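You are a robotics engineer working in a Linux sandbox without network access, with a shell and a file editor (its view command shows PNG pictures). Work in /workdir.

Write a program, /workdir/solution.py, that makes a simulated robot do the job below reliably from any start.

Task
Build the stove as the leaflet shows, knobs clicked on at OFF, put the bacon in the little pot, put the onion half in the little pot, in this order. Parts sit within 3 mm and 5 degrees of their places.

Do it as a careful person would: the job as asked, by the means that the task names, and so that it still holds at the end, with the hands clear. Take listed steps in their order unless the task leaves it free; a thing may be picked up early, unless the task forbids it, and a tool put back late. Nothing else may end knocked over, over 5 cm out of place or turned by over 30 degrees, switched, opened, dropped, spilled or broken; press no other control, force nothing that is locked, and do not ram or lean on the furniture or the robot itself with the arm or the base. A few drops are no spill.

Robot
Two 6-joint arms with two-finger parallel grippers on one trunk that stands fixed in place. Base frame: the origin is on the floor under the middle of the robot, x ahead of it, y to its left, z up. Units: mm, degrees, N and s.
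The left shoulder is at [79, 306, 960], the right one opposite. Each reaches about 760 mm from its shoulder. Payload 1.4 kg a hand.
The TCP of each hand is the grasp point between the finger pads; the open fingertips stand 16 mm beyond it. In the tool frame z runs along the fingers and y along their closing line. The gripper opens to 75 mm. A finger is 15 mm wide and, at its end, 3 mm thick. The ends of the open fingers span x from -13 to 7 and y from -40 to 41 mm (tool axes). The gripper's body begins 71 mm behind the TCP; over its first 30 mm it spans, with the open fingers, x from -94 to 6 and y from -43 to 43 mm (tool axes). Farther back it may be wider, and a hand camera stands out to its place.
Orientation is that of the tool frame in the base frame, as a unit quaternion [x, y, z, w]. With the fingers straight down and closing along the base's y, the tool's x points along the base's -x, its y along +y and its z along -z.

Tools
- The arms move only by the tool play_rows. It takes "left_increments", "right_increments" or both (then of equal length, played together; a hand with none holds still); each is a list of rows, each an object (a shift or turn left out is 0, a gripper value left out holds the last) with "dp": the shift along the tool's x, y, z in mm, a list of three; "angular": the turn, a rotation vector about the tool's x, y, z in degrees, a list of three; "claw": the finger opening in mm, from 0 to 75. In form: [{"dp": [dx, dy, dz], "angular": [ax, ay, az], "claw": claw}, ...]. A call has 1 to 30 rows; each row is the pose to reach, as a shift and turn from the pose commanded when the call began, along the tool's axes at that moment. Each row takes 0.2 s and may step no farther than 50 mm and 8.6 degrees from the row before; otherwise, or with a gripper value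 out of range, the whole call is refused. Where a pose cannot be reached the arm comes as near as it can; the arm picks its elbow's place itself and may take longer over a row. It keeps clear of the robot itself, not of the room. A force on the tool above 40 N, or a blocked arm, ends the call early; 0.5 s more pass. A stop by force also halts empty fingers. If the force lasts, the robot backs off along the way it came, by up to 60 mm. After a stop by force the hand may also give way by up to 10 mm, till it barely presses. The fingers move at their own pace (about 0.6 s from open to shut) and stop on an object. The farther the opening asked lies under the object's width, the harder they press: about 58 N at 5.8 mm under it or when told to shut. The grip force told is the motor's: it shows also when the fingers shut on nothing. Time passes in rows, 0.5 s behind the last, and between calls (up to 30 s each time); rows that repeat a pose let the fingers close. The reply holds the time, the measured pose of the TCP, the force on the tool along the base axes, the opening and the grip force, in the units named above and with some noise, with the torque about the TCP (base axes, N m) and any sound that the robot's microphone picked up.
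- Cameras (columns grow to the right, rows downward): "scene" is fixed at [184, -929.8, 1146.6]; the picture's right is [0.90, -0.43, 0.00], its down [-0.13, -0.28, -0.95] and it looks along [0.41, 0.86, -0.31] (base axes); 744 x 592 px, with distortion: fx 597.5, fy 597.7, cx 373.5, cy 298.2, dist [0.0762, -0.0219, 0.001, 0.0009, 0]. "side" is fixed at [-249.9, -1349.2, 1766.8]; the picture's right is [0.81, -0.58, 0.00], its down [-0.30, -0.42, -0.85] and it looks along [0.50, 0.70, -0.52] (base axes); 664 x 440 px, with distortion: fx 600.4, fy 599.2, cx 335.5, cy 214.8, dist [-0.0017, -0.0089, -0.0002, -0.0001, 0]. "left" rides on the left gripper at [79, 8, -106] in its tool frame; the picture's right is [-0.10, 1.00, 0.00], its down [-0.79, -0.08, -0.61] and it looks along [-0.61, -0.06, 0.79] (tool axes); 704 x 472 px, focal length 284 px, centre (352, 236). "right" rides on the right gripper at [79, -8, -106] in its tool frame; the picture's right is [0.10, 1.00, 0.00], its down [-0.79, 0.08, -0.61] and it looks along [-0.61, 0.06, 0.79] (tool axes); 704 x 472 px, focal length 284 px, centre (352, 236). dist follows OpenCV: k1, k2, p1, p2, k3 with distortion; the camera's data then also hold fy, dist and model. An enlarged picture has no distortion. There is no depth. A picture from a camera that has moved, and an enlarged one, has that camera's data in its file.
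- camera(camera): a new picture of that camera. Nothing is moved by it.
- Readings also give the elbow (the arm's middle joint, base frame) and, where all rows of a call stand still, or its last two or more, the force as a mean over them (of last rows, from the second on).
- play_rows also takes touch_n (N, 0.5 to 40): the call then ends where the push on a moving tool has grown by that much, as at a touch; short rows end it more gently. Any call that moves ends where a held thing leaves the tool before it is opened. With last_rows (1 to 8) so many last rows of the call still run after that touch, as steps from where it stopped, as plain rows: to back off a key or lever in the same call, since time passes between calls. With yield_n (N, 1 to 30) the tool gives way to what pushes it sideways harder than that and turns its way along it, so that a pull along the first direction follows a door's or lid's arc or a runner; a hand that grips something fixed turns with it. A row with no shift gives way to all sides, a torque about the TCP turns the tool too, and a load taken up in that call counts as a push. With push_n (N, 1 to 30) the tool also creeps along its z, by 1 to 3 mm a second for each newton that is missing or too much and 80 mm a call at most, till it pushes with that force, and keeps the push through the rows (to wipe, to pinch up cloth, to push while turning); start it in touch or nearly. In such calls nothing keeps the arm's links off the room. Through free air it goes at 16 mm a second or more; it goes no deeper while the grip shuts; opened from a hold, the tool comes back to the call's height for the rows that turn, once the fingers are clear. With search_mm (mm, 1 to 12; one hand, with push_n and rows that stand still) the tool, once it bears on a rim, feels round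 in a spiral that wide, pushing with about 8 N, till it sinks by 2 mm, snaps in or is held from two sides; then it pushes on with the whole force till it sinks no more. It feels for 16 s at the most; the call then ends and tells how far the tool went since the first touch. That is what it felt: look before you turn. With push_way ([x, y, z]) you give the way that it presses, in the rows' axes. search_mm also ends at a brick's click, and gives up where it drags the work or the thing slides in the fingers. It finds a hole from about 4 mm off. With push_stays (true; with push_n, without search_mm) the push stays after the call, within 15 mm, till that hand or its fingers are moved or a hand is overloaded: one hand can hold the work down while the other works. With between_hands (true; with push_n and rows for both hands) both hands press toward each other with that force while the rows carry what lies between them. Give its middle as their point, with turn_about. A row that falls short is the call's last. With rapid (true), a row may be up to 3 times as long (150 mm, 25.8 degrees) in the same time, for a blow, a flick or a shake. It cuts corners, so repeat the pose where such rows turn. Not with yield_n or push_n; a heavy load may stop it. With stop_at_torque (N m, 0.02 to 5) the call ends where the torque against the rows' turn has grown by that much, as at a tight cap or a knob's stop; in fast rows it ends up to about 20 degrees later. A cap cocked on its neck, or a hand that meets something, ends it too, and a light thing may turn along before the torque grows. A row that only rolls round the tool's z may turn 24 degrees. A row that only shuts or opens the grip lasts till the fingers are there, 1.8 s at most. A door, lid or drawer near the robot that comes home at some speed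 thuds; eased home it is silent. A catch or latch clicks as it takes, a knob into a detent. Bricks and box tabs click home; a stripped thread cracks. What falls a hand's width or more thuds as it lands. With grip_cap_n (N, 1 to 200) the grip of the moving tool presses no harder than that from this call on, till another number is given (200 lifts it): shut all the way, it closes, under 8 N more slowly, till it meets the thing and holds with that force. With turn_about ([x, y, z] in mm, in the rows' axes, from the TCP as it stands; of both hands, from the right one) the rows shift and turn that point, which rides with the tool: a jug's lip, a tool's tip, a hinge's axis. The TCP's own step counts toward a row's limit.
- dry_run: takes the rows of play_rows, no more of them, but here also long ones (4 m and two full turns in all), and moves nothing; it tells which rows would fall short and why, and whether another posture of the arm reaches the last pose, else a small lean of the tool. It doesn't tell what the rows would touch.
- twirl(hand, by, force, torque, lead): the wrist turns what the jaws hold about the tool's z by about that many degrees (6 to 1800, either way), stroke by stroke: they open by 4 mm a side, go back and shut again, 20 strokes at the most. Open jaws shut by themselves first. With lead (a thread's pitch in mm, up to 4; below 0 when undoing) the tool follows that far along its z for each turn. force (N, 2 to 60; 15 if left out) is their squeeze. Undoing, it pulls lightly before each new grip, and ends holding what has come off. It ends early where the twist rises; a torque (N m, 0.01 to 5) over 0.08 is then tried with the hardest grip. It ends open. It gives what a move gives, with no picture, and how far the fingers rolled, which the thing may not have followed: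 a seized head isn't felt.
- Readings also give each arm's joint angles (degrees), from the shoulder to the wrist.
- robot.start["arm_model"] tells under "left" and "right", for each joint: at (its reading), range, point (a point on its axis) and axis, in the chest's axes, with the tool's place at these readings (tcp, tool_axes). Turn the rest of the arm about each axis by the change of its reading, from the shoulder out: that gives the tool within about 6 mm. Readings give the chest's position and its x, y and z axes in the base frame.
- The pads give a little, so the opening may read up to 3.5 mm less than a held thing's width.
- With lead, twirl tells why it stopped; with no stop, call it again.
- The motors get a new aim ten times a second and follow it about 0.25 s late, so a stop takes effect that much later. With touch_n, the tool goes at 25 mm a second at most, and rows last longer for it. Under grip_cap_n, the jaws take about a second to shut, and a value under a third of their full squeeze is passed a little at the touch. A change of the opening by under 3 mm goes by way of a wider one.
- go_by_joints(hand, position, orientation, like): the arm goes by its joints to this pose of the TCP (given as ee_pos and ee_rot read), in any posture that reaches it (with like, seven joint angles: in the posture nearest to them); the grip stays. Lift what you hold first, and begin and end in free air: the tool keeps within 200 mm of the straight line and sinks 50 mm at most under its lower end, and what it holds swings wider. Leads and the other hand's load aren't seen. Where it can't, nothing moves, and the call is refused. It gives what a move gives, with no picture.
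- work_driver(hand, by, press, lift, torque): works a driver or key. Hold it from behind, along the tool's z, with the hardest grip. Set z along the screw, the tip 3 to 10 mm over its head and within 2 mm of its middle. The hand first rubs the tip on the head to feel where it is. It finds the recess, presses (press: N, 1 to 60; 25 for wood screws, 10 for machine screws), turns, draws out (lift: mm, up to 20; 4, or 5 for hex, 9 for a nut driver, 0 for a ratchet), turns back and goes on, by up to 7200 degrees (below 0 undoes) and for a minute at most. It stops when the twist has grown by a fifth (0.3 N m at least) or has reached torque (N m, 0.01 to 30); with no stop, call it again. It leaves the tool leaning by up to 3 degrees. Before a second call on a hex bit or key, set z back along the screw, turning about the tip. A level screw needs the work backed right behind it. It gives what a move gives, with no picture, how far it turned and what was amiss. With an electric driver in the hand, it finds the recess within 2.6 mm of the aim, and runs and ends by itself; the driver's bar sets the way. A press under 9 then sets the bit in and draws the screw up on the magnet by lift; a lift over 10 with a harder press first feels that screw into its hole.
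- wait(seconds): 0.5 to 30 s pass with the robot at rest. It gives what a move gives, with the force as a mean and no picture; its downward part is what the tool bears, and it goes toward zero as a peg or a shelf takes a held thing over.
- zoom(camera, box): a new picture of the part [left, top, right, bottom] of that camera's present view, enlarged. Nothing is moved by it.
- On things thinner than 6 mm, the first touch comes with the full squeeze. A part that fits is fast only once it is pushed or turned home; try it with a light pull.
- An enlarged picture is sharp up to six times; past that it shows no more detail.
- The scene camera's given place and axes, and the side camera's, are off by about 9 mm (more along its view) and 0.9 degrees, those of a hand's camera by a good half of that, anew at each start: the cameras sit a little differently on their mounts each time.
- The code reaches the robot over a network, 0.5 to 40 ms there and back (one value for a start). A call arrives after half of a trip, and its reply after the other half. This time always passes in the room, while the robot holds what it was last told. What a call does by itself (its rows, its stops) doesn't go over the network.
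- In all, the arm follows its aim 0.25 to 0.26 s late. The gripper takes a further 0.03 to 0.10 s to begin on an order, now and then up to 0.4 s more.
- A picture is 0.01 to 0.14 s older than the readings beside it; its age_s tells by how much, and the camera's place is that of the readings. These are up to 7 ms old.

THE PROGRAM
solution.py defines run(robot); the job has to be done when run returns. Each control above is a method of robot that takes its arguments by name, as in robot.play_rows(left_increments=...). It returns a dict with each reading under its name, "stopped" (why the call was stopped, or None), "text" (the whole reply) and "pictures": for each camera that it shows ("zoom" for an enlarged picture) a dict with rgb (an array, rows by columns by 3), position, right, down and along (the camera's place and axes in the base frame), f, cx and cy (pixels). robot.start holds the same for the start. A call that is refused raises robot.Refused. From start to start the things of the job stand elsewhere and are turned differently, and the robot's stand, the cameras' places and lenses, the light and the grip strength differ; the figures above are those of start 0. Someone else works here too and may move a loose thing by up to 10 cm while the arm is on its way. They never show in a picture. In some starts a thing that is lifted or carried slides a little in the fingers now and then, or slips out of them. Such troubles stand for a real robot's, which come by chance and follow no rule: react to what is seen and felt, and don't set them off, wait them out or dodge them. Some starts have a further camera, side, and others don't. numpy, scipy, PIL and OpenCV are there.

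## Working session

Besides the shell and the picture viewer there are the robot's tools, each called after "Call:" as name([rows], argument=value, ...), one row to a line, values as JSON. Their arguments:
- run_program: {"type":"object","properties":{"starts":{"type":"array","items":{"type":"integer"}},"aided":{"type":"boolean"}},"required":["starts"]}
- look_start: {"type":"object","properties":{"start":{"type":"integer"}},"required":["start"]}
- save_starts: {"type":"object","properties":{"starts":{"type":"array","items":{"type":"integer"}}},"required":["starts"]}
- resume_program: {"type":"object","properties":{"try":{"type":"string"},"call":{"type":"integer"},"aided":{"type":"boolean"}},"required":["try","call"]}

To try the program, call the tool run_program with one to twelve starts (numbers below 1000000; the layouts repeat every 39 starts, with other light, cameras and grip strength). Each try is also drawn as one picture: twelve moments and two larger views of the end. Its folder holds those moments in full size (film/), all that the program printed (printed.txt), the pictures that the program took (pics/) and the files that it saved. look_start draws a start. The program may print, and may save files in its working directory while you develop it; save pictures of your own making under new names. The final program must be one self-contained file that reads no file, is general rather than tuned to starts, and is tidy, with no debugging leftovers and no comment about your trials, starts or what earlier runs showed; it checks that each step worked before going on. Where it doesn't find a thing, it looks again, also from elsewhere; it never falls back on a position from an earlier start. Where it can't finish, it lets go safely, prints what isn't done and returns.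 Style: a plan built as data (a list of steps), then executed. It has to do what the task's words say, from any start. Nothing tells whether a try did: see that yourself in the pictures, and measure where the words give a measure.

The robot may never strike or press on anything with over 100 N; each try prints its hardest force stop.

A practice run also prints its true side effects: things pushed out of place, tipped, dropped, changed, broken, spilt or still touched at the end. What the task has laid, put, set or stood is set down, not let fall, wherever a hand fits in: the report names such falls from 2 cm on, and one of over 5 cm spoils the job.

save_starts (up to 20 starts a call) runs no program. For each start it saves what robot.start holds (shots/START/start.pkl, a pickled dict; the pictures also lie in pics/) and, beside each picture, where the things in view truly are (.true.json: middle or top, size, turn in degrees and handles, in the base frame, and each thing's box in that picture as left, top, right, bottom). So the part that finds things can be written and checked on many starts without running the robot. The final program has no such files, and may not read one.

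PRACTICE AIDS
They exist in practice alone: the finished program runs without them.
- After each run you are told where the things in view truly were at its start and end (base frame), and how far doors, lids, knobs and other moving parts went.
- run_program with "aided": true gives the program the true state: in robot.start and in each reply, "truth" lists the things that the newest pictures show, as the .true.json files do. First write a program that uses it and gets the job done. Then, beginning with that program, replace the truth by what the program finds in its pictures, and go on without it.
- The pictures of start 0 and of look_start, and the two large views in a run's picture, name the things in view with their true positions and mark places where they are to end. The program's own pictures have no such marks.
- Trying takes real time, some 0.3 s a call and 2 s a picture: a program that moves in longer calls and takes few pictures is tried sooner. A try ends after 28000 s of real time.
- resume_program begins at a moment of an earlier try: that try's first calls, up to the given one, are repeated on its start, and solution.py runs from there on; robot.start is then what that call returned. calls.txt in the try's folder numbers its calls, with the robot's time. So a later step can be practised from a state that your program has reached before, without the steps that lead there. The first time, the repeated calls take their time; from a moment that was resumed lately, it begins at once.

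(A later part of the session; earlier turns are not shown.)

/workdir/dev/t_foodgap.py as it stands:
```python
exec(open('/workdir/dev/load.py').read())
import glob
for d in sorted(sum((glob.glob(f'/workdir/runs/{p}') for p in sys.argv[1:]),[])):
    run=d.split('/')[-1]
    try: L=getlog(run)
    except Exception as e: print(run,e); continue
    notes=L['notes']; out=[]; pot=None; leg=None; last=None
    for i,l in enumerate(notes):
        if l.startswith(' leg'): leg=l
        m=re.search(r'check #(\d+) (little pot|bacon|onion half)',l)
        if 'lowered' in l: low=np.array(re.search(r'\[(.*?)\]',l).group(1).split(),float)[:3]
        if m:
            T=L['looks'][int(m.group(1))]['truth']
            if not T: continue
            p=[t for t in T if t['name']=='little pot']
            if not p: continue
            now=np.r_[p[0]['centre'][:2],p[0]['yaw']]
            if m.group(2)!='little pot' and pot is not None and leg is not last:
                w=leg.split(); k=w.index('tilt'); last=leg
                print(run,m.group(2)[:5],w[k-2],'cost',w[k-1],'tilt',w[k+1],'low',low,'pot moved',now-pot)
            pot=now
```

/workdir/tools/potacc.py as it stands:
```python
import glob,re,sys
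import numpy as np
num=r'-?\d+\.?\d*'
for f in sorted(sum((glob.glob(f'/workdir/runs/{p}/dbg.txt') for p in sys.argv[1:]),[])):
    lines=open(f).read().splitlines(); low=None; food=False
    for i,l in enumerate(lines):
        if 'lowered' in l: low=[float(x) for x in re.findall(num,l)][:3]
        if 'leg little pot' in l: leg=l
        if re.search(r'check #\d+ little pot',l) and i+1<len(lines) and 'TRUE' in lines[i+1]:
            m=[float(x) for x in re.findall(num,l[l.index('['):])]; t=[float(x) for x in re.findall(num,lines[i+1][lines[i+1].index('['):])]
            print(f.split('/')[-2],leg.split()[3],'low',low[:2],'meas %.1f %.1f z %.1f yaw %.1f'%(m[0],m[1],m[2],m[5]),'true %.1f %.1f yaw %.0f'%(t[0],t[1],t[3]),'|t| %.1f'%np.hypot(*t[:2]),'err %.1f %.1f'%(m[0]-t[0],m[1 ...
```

Call:
run_program(starts=[117,79,81,86,89,91,93,94,96,100], aided=true)

```text
start 117: the program ran to its end; ended at 868 s after 415 calls; force stops 0; side effects: none; picture: runs/034_start117/film.png
truly, at the start (base frame, mm): table stove middle [632.0, 76.0, 775.0], turned -88.0 degrees; alloy ring base middle [485.0, 305.0, 758.0], turned -90.0 degrees; brass flame ring middle [456.0, 82.0, 746.0], turned -32.0 degrees; black flame cover middle [498.0, -145.0, 756.0], turned 89.0 degrees; pan support middle [478.0, 448.0, 774.0], turned -68.0 degrees; alloy ring base middle [466.0, 210.0, 749.0], turned 96.0 degrees; brass flame ring middle [465.0, -63.0, 746.0], turned 143.0 degrees; black flame cover middle [605.0, -153.0, 756.0], turned 65.0 degrees; pan support middle [670.0, 448.0, 774.0], turned -45.0 degrees; little pot middle [693.0, -378.0, 776.0], turned 139.0 degrees; stove knob middle [449.0, -246.0, 762.0], turned 13.0 degrees; stove knob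 middle [525.0, -262.0, 762.0], turned 9.0 degrees; bacon middle [418.0, -318.0, 758.0], turned 14.0 degrees; little pot top [693.0, -374.0, 752.0], turned -41.0 degrees; onion half middle [541.0, -363.0, 763.0], turned -166.0 degrees; little pot board middle [600.0, -240.0, 759.0], turned -90.0 degrees
truly, at the end (base frame, mm): table stove middle [632.0, 76.0, 775.0], turned -88.0 degrees; alloy ring base middle [656.0, 158.0, 806.0], turned -98.0 degrees; brass flame ring middle [662.0, -5.0, 815.0], turned -50.0 degrees; black flame cover middle [656.0, 157.0, 823.0], turned 119.0 degrees; pan support middle [662.0, -5.0, 817.0], turned -88.0 degrees; alloy ring base middle [662.0, -5.0, 806.0], turned 67.0 degrees; brass flame ring middle [656.0, 158.0, 815.0], turned 165.0 degrees; black flame cover middle [662.0, -5.0, 823.0], turned 77.0 degrees; pan support middle [656.0, 158.0, 817.0], turned -88.0 degrees; little pot middle [664.0, -3.0, 870.0], turned 92.0 degrees; stove knob middle [554.0, 118.0, 809.0], turned -86.0 degrees; stove knob middle [558.0, 28.0, 809.0], turned -87.0 degrees; bacon middle [417.0, -318.0, 758.0], turned 14.0 degrees; little pot top [664.0, -3.0, 846.0], turned -88.0 degrees; onion half middle [541.0, -363.0, 763.0], turned -166.0 degrees; stove grate board middle [600.0, 390.0, 759.0], turned -90.0 degrees
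the little pot does not sit right
the little pot cannot be carried to its place from where it seems to be
the little pot cannot be carried to its place from where it seems to be
the little pot cannot be carried to its place from where it seems to be
not done: put the little pot on the right support
not done: put the bacon in the little pot
not done: put the onion half in the little pot
not done: see that the little pot still sits right

start 79: the program ran to its end; ended at 734 s after 370 calls; force stops 0; side effects: none; picture: runs/034_start79/film.png
truly, at the start (base frame, mm): table stove middle [535.0, 125.0, 775.0], turned -90.0 degrees; alloy ring base middle [326.0, 353.0, 755.0], turned -108.0 degrees; brass flame ring middle [580.0, 355.0, 755.0], turned -90.0 degrees; black flame cover middle [616.0, -178.0, 756.0], turned 180.0 degrees; pan support middle [364.0, 513.0, 774.0], turned 49.0 degrees; alloy ring base middle [373.0, 138.0, 749.0], turned -172.0 degrees; brass flame ring middle [360.0, 16.0, 746.0], turned 4.0 degrees; black flame cover middle [562.0, -98.0, 756.0], turned -90.0 degrees; pan support middle [552.0, 474.0, 774.0], turned 176.0 degrees; little pot middle [573.0, -289.0, 777.0], turned -2.0 degrees; stove knob middle [318.0, -197.0, 753.0], turned -144.0 degrees; stove knob middle [482.0, -164.0, 762.0], turned -78.0 degrees; bacon middle [351.0, -269.0, 762.0], turned 69.0 degrees; little pot top [573.0, -289.0, 753.0], turned 178.0 degrees; onion half middle [441.0, -330.0, 760.0], turned 92.0 degrees; stove grate board middle [500.0, 440.0, 759.0], turned -90.0 degrees
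truly, at the end (base frame, mm): table stove middle [535.0, 125.0, 775.0], turned -90.0 degrees; alloy ring base middle [563.0, 42.0, 806.0], turned 160.0 degrees; brass flame ring middle [564.0, 207.0, 815.0], turned -106.0 degrees; black flame cover middle [564.0, 42.0, 823.0], turned -129.0 degrees; pan support middle [563.0, 44.0, 817.0], turned 0.0 degrees; alloy ring base middle [563.0, 207.0, 806.0], turned -172.0 degrees; brass flame ring middle [563.0, 42.0, 815.0], turned -5.0 degrees; black flame cover middle [564.0, 207.0, 823.0], turned -40.0 degrees; pan support middle [562.0, 208.0, 817.0], turned 90.0 degrees; little pot middle [562.0, 40.0, 870.0], turned 91.0 degrees; stove knob middle [459.0, 170.0, 809.0], turned -90.0 degrees; stove knob middle [459.0, 80.0, 809.0], turned -91.0 degrees; bacon middle [589.0, 46.0, 859.0], turned 31.0 degrees; little pot top [562.0, 40.0, 846.0], turned -89.0 degrees; onion half middle [544.0, 47.0, 860.0], turned -144.0 degrees; stove grate board middle [500.0, 440.0, 759.0], turned -90.0 degrees
the left arm did not get there: stopped in row 12 (left hand): the held thing left the tool; the commanded pose is now the measured one

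start 81: the program ran to its end; ended at 525 s after 268 calls; force stops 0; side effects: none; picture: runs/034_start81/film.png
truly, at the start (base frame, mm): table stove middle [520.0, 276.0, 775.0], turned -89.0 degrees; alloy ring base middle [352.0, 440.0, 754.0], turned 79.0 degrees; brass flame ring middle [576.0, 514.0, 755.0], turned -89.0 degrees; black flame cover middle [436.0, 14.0, 756.0], turned 18.0 degrees; pan support middle [405.0, 653.0, 774.0], turned -44.0 degrees; alloy ring base middle [473.0, 512.0, 758.0], turned -89.0 degrees; brass flame ring middle [323.0, 92.0, 751.0], turned -51.0 degrees; black flame cover middle [609.0, 60.0, 756.0], turned -96.0 degrees; pan support middle [577.0, 630.0, 774.0], turned -91.0 degrees; little pot middle [568.0, -88.0, 777.0], turned -90.0 degrees; stove knob middle [329.0, -11.0, 759.0], turned -173.0 degrees; stove knob middle [460.0, -57.0, 762.0], turned -122.0 degrees; bacon middle [333.0, -75.0, 761.0], turned 158.0 degrees; little pot top [568.0, -88.0, 753.0], turned 90.0 degrees; onion half middle [427.0, -129.0, 763.0], turned -155.0 degrees; little pot board middle [500.0, -40.0, 759.0], turned -90.0 degrees
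truly, at the end (base frame, mm): table stove middle [520.0, 276.0, 775.0], turned -89.0 degrees; alloy ring base middle [551.0, 195.0, 806.0], turned 31.0 degrees; brass flame ring middle [550.0, 195.0, 815.0], turned -128.0 degrees; black flame cover middle [547.0, 358.0, 823.0], turned 60.0 degrees; pan support middle [547.0, 359.0, 817.0], turned -88.0 degrees; alloy ring base middle [546.0, 359.0, 806.0], turned -108.0 degrees; brass flame ring middle [547.0, 358.0, 815.0], turned 1.0 degrees; black flame cover middle [550.0, 195.0, 823.0], turned -105.0 degrees; pan support middle [550.0, 196.0, 817.0], turned -88.0 degrees; little pot middle [551.0, 194.0, 870.0], turned -88.0 degrees; stove knob middle [446.0, 229.0, 809.0], turned -92.0 degrees; stove knob middle [443.0, 319.0, 809.0], turned -90.0 degrees; bacon middle [580.0, 187.0, 859.0], turned -101.0 degrees; little pot top [551.0, 194.0, 846.0], turned 92.0 degrees; onion half middle [533.0, 199.0, 860.0], turned -117.0 degrees; stove grate board middle [494.0, 597.0, 759.0], turned -89.0 degrees
the left arm did not get there: stopped in row 12 (left hand): the held thing left the tool; the commanded pose is now the measured one

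start 86: the program ran to its end; ended at 647 s after 311 calls; force stops 0; side effects: none; picture: runs/034_start86/film.png
truly, at the start (base frame, mm): table stove middle [500.0, 169.0, 775.0], turned 174.0 degrees; alloy ring base middle [385.0, 355.0, 758.0], turned -90.0 degrees; brass flame ring middle [580.0, 355.0, 755.0], turned -90.0 degrees; black flame cover middle [356.0, -374.0, 747.0], turned 112.0 degrees; pan support middle [384.0, 570.0, 772.0], turned 117.0 degrees; alloy ring base middle [477.0, 355.0, 758.0], turned -90.0 degrees; brass flame ring middle [358.0, -5.0, 746.0], turned 66.0 degrees; black flame cover middle [391.0, -105.0, 756.0], turned -97.0 degrees; pan support middle [570.0, 498.0, 774.0], turned -45.0 degrees; little pot middle [568.0, -238.0, 777.0], turned -90.0 degrees; stove knob middle [324.0, -86.0, 753.0], turned 41.0 degrees; stove knob middle [443.0, -178.0, 762.0], turned -90.0 degrees; bacon middle [344.0, -232.0, 762.0], turned 152.0 degrees; little pot top [568.0, -238.0, 753.0], turned 90.0 degrees; onion half middle [451.0, -297.0, 763.0], turned -34.0 degrees; little pot board middle [500.0, -190.0, 759.0], turned -90.0 degrees
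truly, at the end (base frame, mm): table stove middle [500.0, 169.0, 775.0], turned 175.0 degrees; alloy ring base middle [416.0, 150.0, 806.0], turned -74.0 degrees; brass flame ring middle [416.0, 150.0, 815.0], turned -73.0 degrees; black flame cover middle [416.0, 149.0, 823.0], turned -163.0 degrees; pan support middle [415.0, 150.0, 817.0], turned -6.0 degrees; alloy ring base middle [579.0, 133.0, 806.0], turned -115.0 degrees; brass flame ring middle [579.0, 132.0, 815.0], turned 101.0 degrees; black flame cover middle [579.0, 132.0, 823.0], turned -61.0 degrees; pan support middle [580.0, 134.0, 817.0], turned -95.0 degrees; little pot middle [417.0, 148.0, 870.0], turned -3.0 degrees; stove knob middle [552.0, 240.0, 809.0], turned 175.0 degrees; stove knob middle [462.0, 249.0, 809.0], turned 174.0 degrees; bacon middle [436.0, 144.0, 859.0], turned 159.0 degrees; little pot top [417.0, 148.0, 846.0], turned 177.0 degrees; onion half middle [390.0, 155.0, 860.0], turned 61.0 degrees; stove grate board middle [500.0, 440.0, 759.0], turned -90.0 degrees
the left arm did not get there: stopped in row 11 (left hand): the held thing left the tool; the commanded pose is now the measured one

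start 89: the program ran to its end; ended at 688 s after 347 calls; force stops 0; side effects: none; picture: runs/034_start89/film.png
truly, at the start (base frame, mm): table stove middle [435.0, 275.0, 775.0], turned -90.0 degrees; alloy ring base middle [228.0, 430.0, 749.0], turned -135.0 degrees; brass flame ring middle [391.0, 495.0, 755.0], turned -46.0 degrees; black flame cover middle [461.0, 30.0, 756.0], turned 143.0 degrees; pan support middle [283.0, 681.0, 774.0], turned 109.0 degrees; alloy ring base middle [264.0, 307.0, 749.0], turned 143.0 degrees; brass flame ring middle [282.0, 52.0, 755.0], turned -90.0 degrees; black flame cover middle [261.0, 150.0, 747.0], turned 157.0 degrees; pan support middle [470.0, 648.0, 774.0], turned -45.0 degrees; little pot middle [481.0, -139.0, 777.0], turned -166.0 degrees; stove knob middle [247.0, -49.0, 762.0], turned -123.0 degrees; stove knob middle [343.0, -28.0, 762.0], turned -90.0 degrees; bacon middle [263.0, -188.0, 758.0], turned -13.0 degrees; little pot top [481.0, -139.0, 753.0], turned 14.0 degrees; onion half middle [348.0, -115.0, 763.0], turned -90.0 degrees; little pot board middle [400.0, -40.0, 759.0], turned -90.0 degrees
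truly, at the end (base frame, mm): table stove middle [435.0, 275.0, 775.0], turned -90.0 degrees; alloy ring base middle [462.0, 357.0, 806.0], turned -155.0 degrees; brass flame ring middle [463.0, 357.0, 815.0], turned -67.0 degrees; black flame cover middle [463.0, 357.0, 823.0], turned -178.0 degrees; pan support middle [463.0, 358.0, 817.0], turned 90.0 degrees; alloy ring base middle [462.0, 193.0, 806.0], turned 62.0 degrees; brass flame ring middle [462.0, 193.0, 815.0], turned -51.0 degrees; black flame cover middle [463.0, 193.0, 823.0], turned -144.0 degrees; pan support middle [462.0, 194.0, 817.0], turned -90.0 degrees; little pot middle [462.0, 194.0, 870.0], turned -90.0 degrees; stove knob middle [359.0, 230.0, 809.0], turned -91.0 degrees; stove knob middle [359.0, 320.0, 809.0], turned -91.0 degrees; bacon middle [492.0, 185.0, 859.0], turned 72.0 degrees; little pot top [462.0, 194.0, 846.0], turned 90.0 degrees; onion half middle [449.0, 196.0, 860.0], turned -161.0 degrees; stove grate board middle [400.0, 590.0, 759.0], turned -90.0 degrees
the little pot does not sit right

start 91: the program ran to its end; ended at 670 s after 327 calls; force stops 0; side effects: none; picture: runs/034_start91/film.png
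truly, at the start (base frame, mm): table stove middle [470.0, 79.0, 775.0], turned 89.0 degrees; alloy ring base middle [293.0, 335.0, 758.0], turned 44.0 degrees; brass flame ring middle [405.0, 302.0, 755.0], turned -180.0 degrees; black flame cover middle [368.0, -164.0, 756.0], turned 76.0 degrees; pan support middle [309.0, 520.0, 771.0], turned -169.0 degrees; alloy ring base middle [309.0, -1.0, 749.0], turned -101.0 degrees; brass flame ring middle [285.0, -112.0, 752.0], turned 149.0 degrees; black flame cover middle [512.0, -148.0, 756.0], turned -90.0 degrees; pan support middle [503.0, 525.0, 773.0], turned -143.0 degrees; little pot middle [528.0, -380.0, 776.0], turned -65.0 degrees; stove knob middle [268.0, -290.0, 753.0], turned 15.0 degrees; stove knob middle [413.0, -237.0, 762.0], turned -107.0 degrees; bacon middle [318.0, -367.0, 762.0], turned 91.0 degrees; little pot top [528.0, -376.0, 752.0], turned 115.0 degrees; onion half middle [390.0, -346.0, 763.0], turned 0.0 degrees; stove grate board middle [450.0, 390.0, 759.0], turned -90.0 degrees
truly, at the end (base frame, mm): table stove middle [470.0, 79.0, 775.0], turned 89.0 degrees; alloy ring base middle [440.0, -2.0, 806.0], turned -27.0 degrees; brass flame ring middle [443.0, 162.0, 815.0], turned 119.0 degrees; black flame cover middle [440.0, -3.0, 823.0], turned 85.0 degrees; pan support middle [440.0, -2.0, 817.0], turned 89.0 degrees; alloy ring base middle [443.0, 161.0, 806.0], turned -151.0 degrees; brass flame ring middle [440.0, -3.0, 815.0], turned -174.0 degrees; black flame cover middle [443.0, 162.0, 823.0], turned -62.0 degrees; pan support middle [443.0, 162.0, 817.0], turned 179.0 degrees; little pot middle [445.0, 162.0, 870.0], turned 89.0 degrees; stove knob middle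 [545.0, 33.0, 809.0], turned 89.0 degrees; stove knob middle [547.0, 123.0, 809.0], turned 88.0 degrees; bacon middle [466.0, 183.0, 859.0], turned -129.0 degrees; little pot top [445.0, 162.0, 846.0], turned -91.0 degrees; onion half middle [427.0, 157.0, 860.0], turned 140.0 degrees; stove grate board middle [450.0, 390.0, 759.0], turned -90.0 degrees
truly, parts that move: green mailer front wall turns from 90 (shut) to 0 (open) degrees: 0 at the start, 0 to 0 on the way, 0 at the end
the left arm did not get there: stopped in row 10 (left hand): the held thing left the tool; the commanded pose is now the measured one

start 93: the program ran to its end; ended at 535 s after 262 calls; force stops 0; side effects: none; picture: runs/034_start93/film.png
truly, at the start (base frame, mm): table stove middle [485.0, 225.0, 775.0], turned -90.0 degrees; alloy ring base middle [353.0, 511.0, 758.0], turned -96.0 degrees; brass flame ring middle [572.0, 437.0, 755.0], turned 118.0 degrees; black flame cover middle [302.0, 146.0, 747.0], turned 104.0 degrees; pan support middle [354.0, 630.0, 774.0], turned -178.0 degrees; alloy ring base middle [427.0, 455.0, 758.0], turned -90.0 degrees; brass flame ring middle [314.0, 303.0, 746.0], turned 30.0 degrees; black flame cover middle [551.0, 2.0, 756.0], turned -62.0 degrees; pan support middle [520.0, 696.0, 771.0], turned -14.0 degrees; little pot middle [518.0, -138.0, 777.0], turned -90.0 degrees; stove knob middle [273.0, 45.0, 753.0], turned 9.0 degrees; stove knob middle [413.0, -12.0, 762.0], turned 18.0 degrees; bacon middle [299.0, -148.0, 762.0], turned 92.0 degrees; little pot top [518.0, -138.0, 753.0], turned 90.0 degrees; onion half middle [401.0, -100.0, 763.0], turned -74.0 degrees; little pot board middle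 [450.0, -90.0, 759.0], turned -90.0 degrees
truly, at the end (base frame, mm): table stove middle [485.0, 225.0, 775.0], turned -90.0 degrees; alloy ring base middle [512.0, 307.0, 806.0], turned -135.0 degrees; brass flame ring middle [513.0, 144.0, 815.0], turned 98.0 degrees; black flame cover middle [512.0, 307.0, 823.0], turned 154.0 degrees; pan support middle [513.0, 308.0, 817.0], turned 180.0 degrees; alloy ring base middle [513.0, 144.0, 806.0], turned -139.0 degrees; brass flame ring middle [512.0, 307.0, 815.0], turned -9.0 degrees; black flame cover middle [513.0, 144.0, 823.0], turned -42.0 degrees; pan support middle [513.0, 144.0, 817.0], turned -90.0 degrees; little pot middle [513.0, 142.0, 870.0], turned -89.0 degrees; stove knob middle [409.0, 180.0, 809.0], turned -90.0 degrees; stove knob middle [409.0, 270.0, 809.0], turned -90.0 degrees; bacon middle [539.0, 137.0, 859.0], turned 160.0 degrees; little pot top [513.0, 142.0, 846.0], turned 91.0 degrees; onion half middle [498.0, 147.0, 860.0], turned -44.0 degrees; stove grate board middle [450.0, 540.0, 759.0], turned -90.0 degrees

start 94: the program ran to its end; ended at 566 s after 271 calls; force stops 0; side effects: none; picture: runs/034_start94/film.png
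truly, at the start (base frame, mm): table stove middle [435.0, 125.0, 775.0], turned -90.0 degrees; alloy ring base middle [335.0, 357.0, 758.0], turned 56.0 degrees; brass flame ring middle [259.0, 184.0, 746.0], turned -121.0 degrees; black flame cover middle [266.0, -379.0, 747.0], turned 12.0 degrees; pan support middle [289.0, 511.0, 774.0], turned -44.0 degrees; alloy ring base middle [265.0, 76.0, 749.0], turned -79.0 degrees; brass flame ring middle [522.0, -102.0, 755.0], turned -14.0 degrees; black flame cover middle [391.0, -150.0, 756.0], turned -179.0 degrees; pan support middle [447.0, 514.0, 774.0], turned -44.0 degrees; little pot middle [486.0, -295.0, 777.0], turned 39.0 degrees; stove knob middle [219.0, -217.0, 753.0], turned 105.0 degrees; stove knob middle [324.0, -160.0, 762.0], turned -8.0 degrees; bacon middle [278.0, -248.0, 762.0], turned 44.0 degrees; little pot top [486.0, -295.0, 753.0], turned -141.0 degrees; onion half middle [348.0, -265.0, 763.0], turned -90.0 degrees; little pot board middle [400.0, -190.0, 759.0], turned -90.0 degrees
truly, at the end (base frame, mm): table stove middle [435.0, 125.0, 775.0], turned -90.0 degrees; alloy ring base middle [463.0, 207.0, 806.0], turned 36.0 degrees; brass flame ring middle [463.0, 206.0, 815.0], turned -50.0 degrees; black flame cover middle [464.0, 42.0, 823.0], turned -7.0 degrees; pan support middle [463.0, 208.0, 817.0], turned -90.0 degrees; alloy ring base middle [463.0, 43.0, 806.0], turned -38.0 degrees; brass flame ring middle [463.0, 43.0, 815.0], turned 26.0 degrees; black flame cover middle [463.0, 206.0, 823.0], turned -148.0 degrees; pan support middle [462.0, 44.0, 817.0], turned -90.0 degrees; little pot middle [464.0, 44.0, 870.0], turned 90.0 degrees; stove knob middle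 [359.0, 80.0, 809.0], turned -90.0 degrees; stove knob middle [359.0, 170.0, 809.0], turned -91.0 degrees; bacon middle [484.0, 63.0, 859.0], turned 39.0 degrees; little pot top [464.0, 44.0, 846.0], turned -90.0 degrees; onion half middle [450.0, 30.0, 860.0], turned -50.0 degrees; stove grate board middle [379.0, 455.0, 759.0], turned -89.0 degrees

start 96: the program ran to its end; ended at 671 s after 314 calls; force stops 0; side effects: none; picture: runs/034_start96/film.png
truly, at the start (base frame, mm): table stove middle [485.0, 225.0, 775.0], turned -90.0 degrees; alloy ring base middle [294.0, 446.0, 758.0], turned 39.0 degrees; brass flame ring middle [489.0, 429.0, 755.0], turned -180.0 degrees; black flame cover middle [313.0, 127.0, 747.0], turned 6.0 degrees; pan support middle [324.0, 623.0, 774.0], turned -60.0 degrees; alloy ring base middle [312.0, 239.0, 749.0], turned -156.0 degrees; brass flame ring middle [332.0, 2.0, 755.0], turned -90.0 degrees; black flame cover middle [548.0, 14.0, 756.0], turned -90.0 degrees; pan support middle [501.0, 629.0, 774.0], turned -4.0 degrees; little pot middle [540.0, -162.0, 777.0], turned 106.0 degrees; stove knob middle [267.0, -77.0, 753.0], turned 44.0 degrees; stove knob middle [408.0, -96.0, 762.0], turned 80.0 degrees; bacon middle [312.0, -193.0, 762.0], turned -178.0 degrees; little pot top [540.0, -162.0, 753.0], turned -74.0 degrees; onion half middle [305.0, -286.0, 754.0], turned 115.0 degrees; little pot board middle [450.0, -90.0, 759.0], turned -90.0 degrees
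truly, at the end (base frame, mm): table stove middle [485.0, 225.0, 775.0], turned -90.0 degrees; alloy ring base middle [513.0, 144.0, 806.0], turned -31.0 degrees; brass flame ring middle [512.0, 143.0, 815.0], turned 100.0 degrees; black flame cover middle [511.0, 307.0, 823.0], turned 36.0 degrees; pan support middle [512.0, 308.0, 817.0], turned -90.0 degrees; alloy ring base middle [513.0, 307.0, 806.0], turned -176.0 degrees; brass flame ring middle [512.0, 306.0, 815.0], turned -41.0 degrees; black flame cover middle [512.0, 143.0, 823.0], turned -91.0 degrees; pan support middle [512.0, 144.0, 817.0], turned -90.0 degrees; little pot middle [512.0, 143.0, 870.0], turned 90.0 degrees; stove knob middle [409.0, 180.0, 809.0], turned -89.0 degrees; stove knob middle [409.0, 270.0, 809.0], turned -88.0 degrees; bacon middle [538.0, 137.0, 859.0], turned -111.0 degrees; little pot top [512.0, 143.0, 846.0], turned -90.0 degrees; onion half middle [493.0, 148.0, 860.0], turned -177.0 degrees; stove grate board middle [450.0, 540.0, 759.0], turned -90.0 degrees
the little pot does not sit right

start 100: the program ran to its end; ended at 530 s after 272 calls; force stops 0; side effects: none; picture: runs/034_start100/film.png
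truly, at the start (base frame, mm): table stove middle [485.0, 275.0, 775.0], turned -90.0 degrees; alloy ring base middle [325.0, 378.0, 749.0], turned 113.0 degrees; brass flame ring middle [475.0, 512.0, 755.0], turned 31.0 degrees; black flame cover middle [420.0, 52.0, 756.0], turned -90.0 degrees; pan support middle [348.0, 673.0, 774.0], turned -47.0 degrees; alloy ring base middle [377.0, 523.0, 758.0], turned 42.0 degrees; brass flame ring middle [318.0, -227.0, 746.0], turned -50.0 degrees; black flame cover middle [512.0, 52.0, 756.0], turned -90.0 degrees; pan support middle [506.0, 669.0, 774.0], turned -47.0 degrees; little pot middle [536.0, -107.0, 777.0], turned 179.0 degrees; stove knob middle [270.0, -62.0, 753.0], turned -135.0 degrees; stove knob middle [369.0, -9.0, 762.0], turned 5.0 degrees; bacon middle [328.0, -115.0, 762.0], turned -78.0 degrees; little pot top [536.0, -107.0, 753.0], turned -1.0 degrees; onion half middle [412.0, -97.0, 763.0], turned 46.0 degrees; little pot board middle [450.0, -40.0, 759.0], turned -90.0 degrees
truly, at the end (base frame, mm): table stove middle [485.0, 275.0, 775.0], turned -90.0 degrees; alloy ring base middle [512.0, 357.0, 806.0], turned 92.0 degrees; brass flame ring middle [512.0, 193.0, 815.0], turned -10.0 degrees; black flame cover middle [512.0, 357.0, 823.0], turned -51.0 degrees; pan support middle [512.0, 357.0, 817.0], turned -90.0 degrees; alloy ring base middle [513.0, 194.0, 806.0], turned 11.0 degrees; brass flame ring middle [512.0, 356.0, 815.0], turned 20.0 degrees; black flame cover middle [512.0, 193.0, 823.0], turned -61.0 degrees; pan support middle [512.0, 194.0, 817.0], turned -90.0 degrees; little pot middle [513.0, 193.0, 870.0], turned -89.0 degrees; stove knob middle [409.0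, 320.0, 809.0], turned -89.0 degrees; stove knob middle [409.0, 230.0, 809.0], turned -91.0 degrees; bacon middle [537.0, 186.0, 859.0], turned -19.0 degrees; little pot top [513.0, 193.0, 846.0], turned 91.0 degrees; onion half middle [495.0, 198.0, 860.0], turned 76.0 degrees; stove grate board middle [435.0, 613.0, 759.0], turned -92.0 degrees
the fingers did not close on the alloy base
the alloy base is not where it was
```

```bash
cd /workdir; export OMP_NUM_THREADS=1 OPENBLAS_NUM_THREADS=1; python tools/potacc.py '034_*'; python dev/t_potbias.py '034_*' | cut -c1-150; python dev/t_foodgap.py '034_*' | grep -v "moved \[0. 0. 0.\]"
```

```text
034_start100 left low [0.33, -0.94] meas 0.6 0.5 z -0.0 yaw -178.7 true 0.0 0.0 yaw 1 |t| 0.0 err 0.6 0.5
034_start100 left low [-0.45, 0.77] meas 0.6 0.6 z -0.3 yaw -178.7 true 0.0 -0.0 yaw 1 |t| 0.0 err 0.6 0.6
034_start117 right low [-0.82, -0.4] meas -3.5 3.3 z -0.4 yaw 0.1 true -1.9 1.2 yaw 0 |t| 2.3 err -1.6 2.1
034_start117 right low [-0.82, -0.4] meas -2.6 3.7 z -0.6 yaw 0.5 true -1.9 1.2 yaw 0 |t| 2.3 err -0.7 2.5
034_start79 right low [-0.37, -0.25] meas 0.5 -1.1 z 0.5 yaw 0.2 true 1.0 -1.0 yaw 0 |t| 1.4 err -0.5 -0.1
034_start79 right low [-0.37, -0.25] meas 0.4 0.2 z -0.1 yaw 0.4 true 1.0 -1.0 yaw 0 |t| 1.4 err -0.6 1.2
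034_start79 right low [0.32, 0.08] meas 2.6 -0.7 z -0.2 yaw 1.2 true 3.0 -1.0 yaw 1 |t| 3.2 err -0.4 0.3
034_start79 right low [0.32, 0.08] meas 2.4 0.2 z -0.3 yaw 1.2 true 3.0 -1.0 yaw 1 |t| 3.2 err -0.6 1.2
034_start79 right low [0.32, 0.08] meas 2.8 -0.3 z -0.3 yaw 1.6 true 3.0 -1.0 yaw 1 |t| 3.2 err -0.2 0.7
034_start81 left low [-0.68, -0.1] meas 1.1 1.0 z 0.0 yaw 0.5 true 0.5 1.6 yaw 1 |t| 1.6 err 0.6 -0.6
034_start81 left low [-0.68, -0.1] meas 0.6 0.5 z 0.5 yaw 1.4 true 0.5 1.6 yaw 1 |t| 1.6 err 0.1 -1.1
034_start81 left low [0.43, -0.17] meas 1.1 1.3 z -0.2 yaw -179.0 true 0.5 1.6 yaw 1 |t| 1.6 err 0.6 -0.2
034_start81 left low [0.43, -0.17] meas 0.8 1.1 z -0.0 yaw -178.7 true 0.5 1.6 yaw 1 |t| 1.6 err 0.2 -0.5
034_start86 right low [0.18, 0.7] meas -0.5 0.3 z 0.1 yaw 2.5 true -1.1 0.1 yaw 2 |t| 1.2 err 0.6 0.1
034_start86 right low [1.67, -0.6] meas -1.3 0.3 z -0.0 yaw 3.1 true -1.1 0.1 yaw 2 |t| 1.2 err -0.2 0.1
034_start86 right low [1.67, -0.6] meas 0.0 -0.0 z 0.6 yaw -177.4 true -1.1 0.1 yaw 2 |t| 1.2 err 1.2 -0.2
034_start89 right low [-1.29, -2.44] meas 2.8 1.8 z -0.0 yaw 177.5 true 3.0 1.0 yaw -2 |t| 3.2 err -0.2 0.8
034_start89 right low [-1.29, -2.44] meas 2.9 2.1 z 0.1 yaw -2.2 true 3.0 1.0 yaw -2 |t| 3.2 err -0.1 1.1
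034_start89 left low [0.78, -1.0] meas -0.9 -0.9 z -0.1 yaw 0.2 true -1.0 -1.0 yaw 0 |t| 1.4 err 0.1 0.1
034_start89 left low [5.11, -1.94] meas -0.8 -1.5 z 0.0 yaw -0.1 true -1.0 -1.0 yaw 0 |t| 1.4 err 0.2 -0.5
034_start91 right low [-0.09, 0.12] meas 0.7 -0.3 z 1.4 yaw 0.2 true 0.6 -1.6 yaw 0 |t| 1.7 err 0.1 1.3
034_start91 right low [-0.09, 0.12] meas 1.0 -0.4 z 0.8 yaw -0.2 true 0.6 -1.6 yaw 0 |t| 1.7 err 0.5 1.1
034_start91 right low [1.39, -0.81] meas 1.2 -0.6 z 0.2 yaw -179.5 true 0.6 -1.6 yaw 0 |t| 1.7 err 0.7 1.0
034_start93 left low [-0.91, 0.08] meas 1.6 0.9 z -0.6 yaw 0.1 true 1.0 0.0 yaw 1 |t| 1.0 err 0.6 0.9
034_start93 left low [-0.91, 0.08] meas 0.9 0.8 z -0.5 yaw 1.4 true 1.0 0.0 yaw 1 |t| 1.0 err -0.1 0.8
034_start93 left low [1.86, -0.82] meas 1.5 1.0 z -0.6 yaw 0.2 true 1.0 -0.0 yaw 1 |t| 1.0 err 0.5 1.0
034_start93 left low [1.86, -0.82] meas 0.8 0.8 z -0.5 yaw -178.8 true 1.0 0.0 yaw 1 |t| 1.0 err -0.2 0.8
034_start94 right low [-0.3, -0.1] meas -0.8 0.7 z -0.3 yaw 0.2 true -1.0 1.0 yaw 0 |t| 1.4 err 0.2 -0.3
034_start94 right low [-0.35, -0.86] meas -0.8 0.7 z -0.5 yaw 0.5 true -1.0 1.0 yaw 0 |t| 1.4 err 0.2 -0.3
034_start96 right low [0.71, -0.28] meas 2.0 2.5 z 0.3 yaw -0.1 true 2.0 2.0 yaw 0 |t| 2.8 err -0.0 0.5
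034_start96 right low [0.71, -0.28] meas 1.3 3.5 z -0.1 yaw 1.0 true 2.0 2.0 yaw 0 |t| 2.8 err -0.7 1.5
034_start96 left low [-0.73, 0.35] meas -0.3 -0.7 z -0.3 yaw 0.6 true 0.0 -1.0 yaw 0 |t| 1.0 err -0.3 0.3
034_start96 left low [-1.07, 0.14] meas -0.3 -0.6 z -0.5 yaw -179.4 true 0.0 -1.0 yaw 0 |t| 1.0 err -0.3 0.4
034_start100 l side +1 tilt  36 final [0. 0.] low [-0.3 -0.9  0.7] lowrot [-0.7  0.4 -0.1] err [0.3 0.9] lean 3.3 true 3 [0.1 3.3] sc 0.55 ['0.44', '3
034_start117 r side -1 tilt  53 final [ 2.2 -0.5] low [-0.9 -0.3 -0.2] lowrot [ 0.4 -0.4  0.2] err [ 3.1 -0.2] lean 4.1 true 3 [1.4 3.8] sc 0.64 ['0.6
034_start79 r side -1 tilt  38 final [-1.4 -0.1] low [-0.4 -0.1  0.1] lowrot [ 0.6 -0.   0. ] err [-1. -0.] lean 1.6 true 1 [0.9 1.3] sc 0.66 ['0.52',
034_start81 l side +1 tilt  43 final [1.5 0.6] low [-0.5 -0.5 -0.4] lowrot [-0.3  0.   0. ] err [2.  1.1] lean 3.9 true 4 [0.8 3.8] sc 0.64 ['0.57', '
034_start86 r side +1 tilt  32 final [ 0.7 -0.9] low [0.6 0.4 0.3] lowrot [ 1.2  0.2 -0.1] err [ 0.1 -1.3] lean 2.9 true 3 [0.7 2.8] sc 0.64 ['0.57', 
034_start89 r side -1 tilt  40 final [-2.5  1.9] low [-2.7 -0.4 -0.1] lowrot [ 0.1  0.2 -1.8] err [0.2 2.3] lean 3.5 true 2 [3.1 1.7] sc 0.60 ['0.62',
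034_start89 l side +1 tilt  -1 final [-1.4  0.1] low [ 1.2 -0.3 -0.1] lowrot [ 0.4  0.6 -0.9] err [-2.6  0.4] lean 0.6 true 1 [ 0.5 -0.3] sc 0.63 ['0.
034_start91 r side -1 tilt  36 final [0.9 1.4] low [ 0.1 -0.1  0.7] lowrot [ 0.1  0.3 -0.2] err [0.8 1.5] lean 0.5 true 0 [0.5 0.1] sc 0.67 ['0.49', '
034_start93 l side +1 tilt  39 final [ 0.7 -0.7] low [-0.7 -0.6  1.5] lowrot [ 0.  -0.1  0. ] err [ 1.4 -0.1] lean 4.3 true 5 [-3.2  2.9] sc 0.66 ['0.
034_start94 r side -1 tilt  28 final [1.4 0.1] low [-0.3 -0.2 -0.4] lowrot [ 0.4 -0.2  0.1] err [1.7 0.3] lean 0.8 true 0 [0.5 0.6] sc 0.57 ['0.58', '
034_start96 r side +1 tilt  46 final [ 0.3 -2.8] low [ 0.4 -0.7  0. ] lowrot [-0.2 -0.3 -0.3] err [-0.1 -2.1] lean 2.9 true 3 [1.2 2.7] sc 0.61 ['0.49
034_start96 l side +1 tilt  16 final [-0.8 -0.7] low [-0.8 -0.2 -0. ] lowrot [-0.3  0.3  0.2] err [ 0.  -0.4] lean 1.8 true 2 [0.9 1.5] sc 0.63 ['0.60
12 [ 0.14 -0.13  0.5   0.19] [1.34 1.15 1.42 1.17]
034_start79 bacon right cost 10.31 tilt 47.00 low [ 0.07 -0.5  -5.01] pot moved [ 0. -2.  1.]
```

```bash
cd /workdir; awk '/STEP put the little pot/{p=1} p' runs/034_start117/dbg.txt | grep -v "candidate\|line up\|kept/slid" | cut -c1-210 | head -90
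```

```text
STEP put the little pot on the right support 606.58
 leg little pot right 24.88 tilt 44.00 final False [-6.49 65.33 52.79 19.23 72.4  -3.86] [ 25.38  56.04  68.66  34.08 128.86  57.58]
   inspect #56 little pot 0.63 215 [-4.03 -9.62  1.75 -0.48  0.31 -1.74] lean 9.62 z 750.61
 leg little pot right 22.41 tilt 44.00 final False [-7.04 64.55 53.8  19.1  73.6  -3.33] [ 25.38  56.04  68.66  34.08 128.86  57.58]
   take miss [-0.72 -0.71 -2.75  0.14  0.09 -0.31]
   take miss [-0.3   0.29 -1.91  0.4  -0.05 -0.05]
   take miss [-0.24  0.3  -1.55  0.4  -0.08 -0.05]
   gripped 5.30 3.50 58.00 [-0.29  0.02 -1.03  0.32 -0.09 -0.12]
   in hand #57 little pot 0.58 209 [ 1.51  2.63  2.02 -2.71 -0.16  1.95] lean 3.50 z 762.30
   stove 0.47 345.34 [ 0.72 -1.24 -0.14  0.58 -0.21  0.41]
   lowered [ 1.32  1.37  4.02  0.52 -0.67 -0.18] (-1.70 0.10 -1.80)
   lowered [ 1.13  0.79  3.4   0.36 -0.64 -0.22] (-3.00 -0.70 -1.80)
STEP put the little pot on the right support 650.15
 leg little pot right 10.36 tilt 53.00 final True [ 12.1   32.5  123.52 -23.8   64.47 -20.82] [ 26.63  60.25  47.08  21.7   74.29 -11.82]
   inspect #58 little pot 0.62 210 [ 0.96  1.51  3.15 -0.06  0.41 -0.  ] lean 0.41 z 750.79
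 leg little pot right 7.99 tilt 53.00 final True [ 12.28  32.14 122.62 -22.18  64.58 -20.66] [ 26.63  60.25  47.08  21.7   74.29 -11.82]
   take miss [ 0.76  0.72  1.21  0.   -0.08  0.18]
   gripped 4.90 3.50 58.10 [ 2.29  0.87  1.46  0.2  -0.59 -0.12]
   in hand #59 little pot 0.64 150 [-0.12  3.68  3.84 -4.53  0.32  0.79] lean 4.07 z 855.68
   stove 0.60 834.33 [-1.89 -2.9  -1.7  -0.25  0.38 -0.13]
   lowered [-0.82 -0.4  -0.19 -0.04  0.57  0.25] (0.80 0.90 -5.00)
   stove 0.57 1542.40 [-0.85 -1.44  1.97 -0.1  -0.12 -0.21]
   check #60 little pot 0.65 295 [-3.5   3.31 -0.43 -0.15 -0.02  0.11] lean 0.15 z 842.61
      TRUE little pot [-1.93  1.22] z 870.00 yaw 0.00 tilt 0
   stove 0.50 1499.05 [-0.16 -0.97  1.35  0.03 -0.08 -0.19]
   check #61 little pot 0.68 270 [-2.62  3.67 -0.59 -0.04  0.21  0.51] lean 0.22 z 842.12
      TRUE little pot [-1.93  1.22] z 870.00 yaw 0.00 tilt 0
TROUBLE the little pot does not sit right
STEP put the little pot on the right support 698.06
 leg little pot right 15.52 tilt 53.00 final True [ 26.9   61.31  45.81  21.93  73.78 -12.04] [ 26.91  60.38  47.45  21.24  74.31 -11.87]
   inspect #62 little pot 0.69 202 [-0.89 -0.5   0.99 -0.39  0.65  0.  ] lean 0.72 z 843.10
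 leg little pot left inf tilt 10.00 final True [  19.51   76.14 -176.43   86.77   80.29  111.89] [  34.34   75.58 -145.98   96.01   98.37  -53.67]
TROUBLE the little pot cannot be carried to its place from where it seems to be
STEP put the little pot on the right support 705.48
 leg little pot right 25.48 tilt 53.00 final True [ 27.05  61.83  44.32  23.15  74.43 -11.86] [ 26.91  60.38  47.45  21.24  74.31 -11.87]
   inspect #65 little pot 0.68 198 [-0.78 -0.17 -0.62  0.    0.52 -0.  ] lean 0.72 z 842.87
 leg little pot left inf tilt 10.00 final True [  19.53   76.18 -177.54   86.82   80.27  111.43] [  34.34   75.58 -145.98   96.01   98.37  -53.67]
TROUBLE the little pot cannot be carried to its place from where it seems to be
STEP put the little pot on the right support 722.78
   examine #79 little pot 0.60 0 [-36.58  14.66   1.2    0.12   0.16  91.59] lean 0.18 z 844.14
 leg little pot left inf tilt 10.00 final True [  19.57   76.32 -190.3    87.1    80.28  103.32] [  34.34   75.58 -145.98   96.01   98.37  -53.67]
TROUBLE the little pot cannot be carried to its place from where it seems to be
STEP put the little pot on the right support 787.85
   examine #93 little pot 0.61 0 [-29.19  14.11   0.32   0.18   0.21  91.72] lean 0.25 z 843.45
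   examine #97 little pot 0.15 0 [ 7.36 11.73  1.08 -1.12  0.01 21.  ] lean 1.11 z 843.82
```

```bash
cd /workdir; awk '/STEP put the little pot/{p=1} p' runs/034_start79/dbg.txt | grep -v "candidate\|line up\|kept/slid" | cut -c1-210 | head -70; cat runs/034_start79/printed.txt
```

```text
STEP put the little pot on the right support 534.61
 leg little pot right 7.31 tilt 44.00 final True [ 12.61  56.8   69.5   22.27 121.37  39.21] [ 35.94  51.32  59.22  27.99  76.59 -13.89]
   inspect #54 little pot 0.61 244 [-1.46 -0.87  1.83  0.16 -0.06 -0.  ] lean 0.25 z 749.58
 leg little pot right 4.85 tilt 44.00 final True [ 12.58  59.01  64.31  27.92 123.82  44.34] [36.89 51.95 58.23 27.48 80.61 -9.42]
   take miss [ 0.35 -2.97 -7.11 -0.48  0.38 -0.17]
   take miss [-1.57 -2.1  -8.67 -0.21  1.02  0.06]
   take miss [-0.04 -0.86 -1.17  0.2   0.5   0.22]
   gripped 3.90 3.50 50.10 [-1.85 -0.88 -0.32  0.1   1.17  0.52]
   in hand #55 little pot 0.65 201 [-0.01  3.25  8.17 -2.76 -3.85  1.78] lean 4.18 z 849.20
   stove 0.53 1177.12 [ 0.18 -3.45 -2.35 -0.04  0.13 -0.51]
   lowered [ 2.08 -2.08 -1.38  0.6   0.44  1.56] (2.90 1.70 -5.40)
   in hand #56 little pot 0.63 201 [-0.02  0.13 -0.25 -0.01  0.06 -0.27] lean 1.73 z 852.49
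   stove 0.54 1225.25 [-0.58 -1.29 -0.9  -0.18  0.04 -0.32]
   lowered [-1.55  0.6   0.02  0.75  0.6   0.58] (-2.00 -2.30 -6.00)
   in hand #57 little pot 0.66 201 [ 0.11  0.09  0.14 -0.08 -0.03  0.17] lean 1.58 z 854.62
   stove 0.52 1240.12 [-1.61  0.38 -1.05 -0.04  0.21 -0.09]
   lowered [-0.37 -0.25  0.09  0.4   0.49  0.01] (4.00 3.80 -4.40)
   stove 0.51 1389.71 [-0.69  0.1   0.29  0.09 -0.37 -0.05]
   check #58 little pot 0.64 296 [ 0.51 -1.07  0.51 -0.35 -0.33  0.2 ] lean 0.48 z 842.16
      TRUE little pot [ 1. -1.] z 870.00 yaw 0.00 tilt 0
   stove 0.54 1540.73 [ 0.    0.06  1.03  0.31 -0.25  0.02]
   check #59 little pot 0.67 284 [ 0.44  0.23 -0.05 -0.18 -0.18  0.4 ] lean 0.25 z 840.86
      TRUE little pot [ 1. -1.] z 870.00 yaw 0.00 tilt 0
STEP put the bacon in the little pot 641.06
 leg bacon right 12.64 tilt 47.00 final True [-12.54  26.76 134.56  11.31  43.53 -79.44] [33.22 60.38 50.08 23.42 92.14  2.37]
   inspect #60 bacon 0.65 164 [ 1.27  1.53  3.49 -0.36 -0.11 -1.07] lean 0.56 z 749.58
 leg bacon right 10.31 tilt 47.00 final True [-11.92  25.46 135.43   9.88  44.11 -77.11] [33.22 60.38 50.08 23.42 92.14  2.37]
   take miss [ 1.58 -3.25 -2.31 -0.19  0.56 -0.34]
   take miss [ 0.1  -2.59 -2.23  0.09  1.26 -0.31]
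   take miss [-0.06 -1.22 -0.99  0.79  1.22 -0.29]
   gripped 28.60 30.00 9.70 [ 0.89 -1.21 -0.34  0.87  1.15 -0.28]
   in hand #61 bacon 0.76 106 [ 2.83  0.31 -1.82 -0.2   4.3   0.27] lean 3.45 z 911.59
   stove 0.60 351.75 [ 0.98  0.54  0.04 -0.32 -0.03 -0.25]
   lowered [ 0.07 -0.5  -5.01  0.4   0.75  0.53] (-0.90 0.00 3.10)
   stove 0.51 1156.30 [-0.62 -0.07  0.25  0.17 -0.09  0.1 ]
   check #62 bacon 0.60 0 [   2.33   -2.72   -4.56    0.29    0.65 -179.  ] lean 0.46 z 844.10
STEP put the onion half in the little pot 694.46
 leg onion half right 34.04 tilt 16.00 final False [-11.5   43.71  98.89  30.98  83.65  50.3 ] [ 24.16  34.52 113.12  17.24  90.96   4.08]
   inspect #63 onion half 0.80 103 [-0.6  -1.8   3.21 -0.03  0.04 -0.08] lean 18.94 z 746.79
 leg onion half right 30.84 tilt 16.00 final False [-11.75  43.25  98.83  31.55  83.66  50.13] [ 31.9   39.12 104.7   21.01  90.26   1.93]
   take miss [-0.31 -3.71 -4.79 -0.38  0.44 -0.22]
   take miss [-1.81 -2.14 -4.83  0.13  0.77 -0.18]
   take miss [-1.78  0.56 -3.13  1.09  0.75 -0.07]
   gripped 39.80 44 11.80 [ 0.99 -0.2  -0.47  0.98  0.23 -0.09]
   in hand #64 onion half 0.70 75 [ 0.88 -0.04  0.54 -0.42 -0.38  0.21] lean 0.55 z 760.47
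   stove 0.00 0 [-549.8  -126.72 -790.76    0.      0.     89.84]
   lowered [ 0.26 -1.37  1.82  0.9   0.77 -0.12] (-2.40 -0.80 3.60)
STEP put the onion half in the little pot 735.06
 leg onion half left 22.35 tilt 28.00 final True [49.23 49.83 85.34 17.46 88.86 -0.55] [27.61 51.73 54.5  46.79 93.04  6.86]
   inspect #65 onion half 0.66 102 [ 1.34 -1.74 -0.12  0.09 -0.12  0.  ] lean 0.15 z 746.86
 leg onion half left 19.99 tilt 28.00 final True [49.31 50.27 84.53 17.82 89.03 -0.55] [27.61 51.73 54.5  46.79 93.04  6.86]
   take miss [ 1.54  1.44 -0.47 -0.07 -0.33 -0.24]
   take miss [-0.25 -0.19 -0.43 -0.57  0.21 -0.63]
   gripped 41.50 44 8.90 [-0.76 -0.6  -0.44 -0.69  0.37 -0.73]
   in hand #66 onion half 0.65 69 [ 0.47  0.04  0.02  0.06  1.13 -0.15] lean 1.32 z 913.71
   stove 0.51 442.55 [-1.5  -1.22  0.16  0.58  0.29  0.31]
   lowered [ 0.32  0.08 -4.14  0.51 -0.04 -0.15] (-0.30 -0.20 1.40)
   stove 0.57 549.25 [-0.79 -0.44  0.47  0.48  0.26  0.26]
   check #67 onion half 0.70 0 [  -0.4    -0.13  -17.91    0.11    0.08 -119.99] lean 0.11 z 844.79
STEP see that the little pot still sits right 772.94
   stove 0.51 896.37 [-0.85 -0.69  1.31  0.26  0.11  0.23]
   check #68 little pot 0.61 282 [ 2.63 -0.69 -0.22 -0.    0.06  1.18] lean 0.06 z 840.57
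      TRUE little pot [ 3. -1.] z 870.00 yaw 1.00 tilt 0
   stove 0.54 1282.45 [-0.67 -0.19  0.45  0.27 -0.05  0.22]
   check #69 little pot 0.64 276 [ 2.38  0.23 -0.29 -0.1  -0.43  1.19] lean 0.44 z 840.68
      TRUE little pot [ 3. -1.] z 870.00 yaw 1.00 tilt 0
   stove 0.50 781.37 [-0.67 -0.39  1.78  0.31 -0.44  0.26]
   check #70 little pot 0.55 266 [ 2.79 -0.32 -0.32  0.19  0.12  1.58] lean 0.22 z 840.40
      TRUE little pot [ 3. -1.] z 870.00 yaw 1.00 tilt 0
the left arm did not get there: stopped in row 12 (left hand): the held thing left the tool; the commanded pose is now the measured one
```

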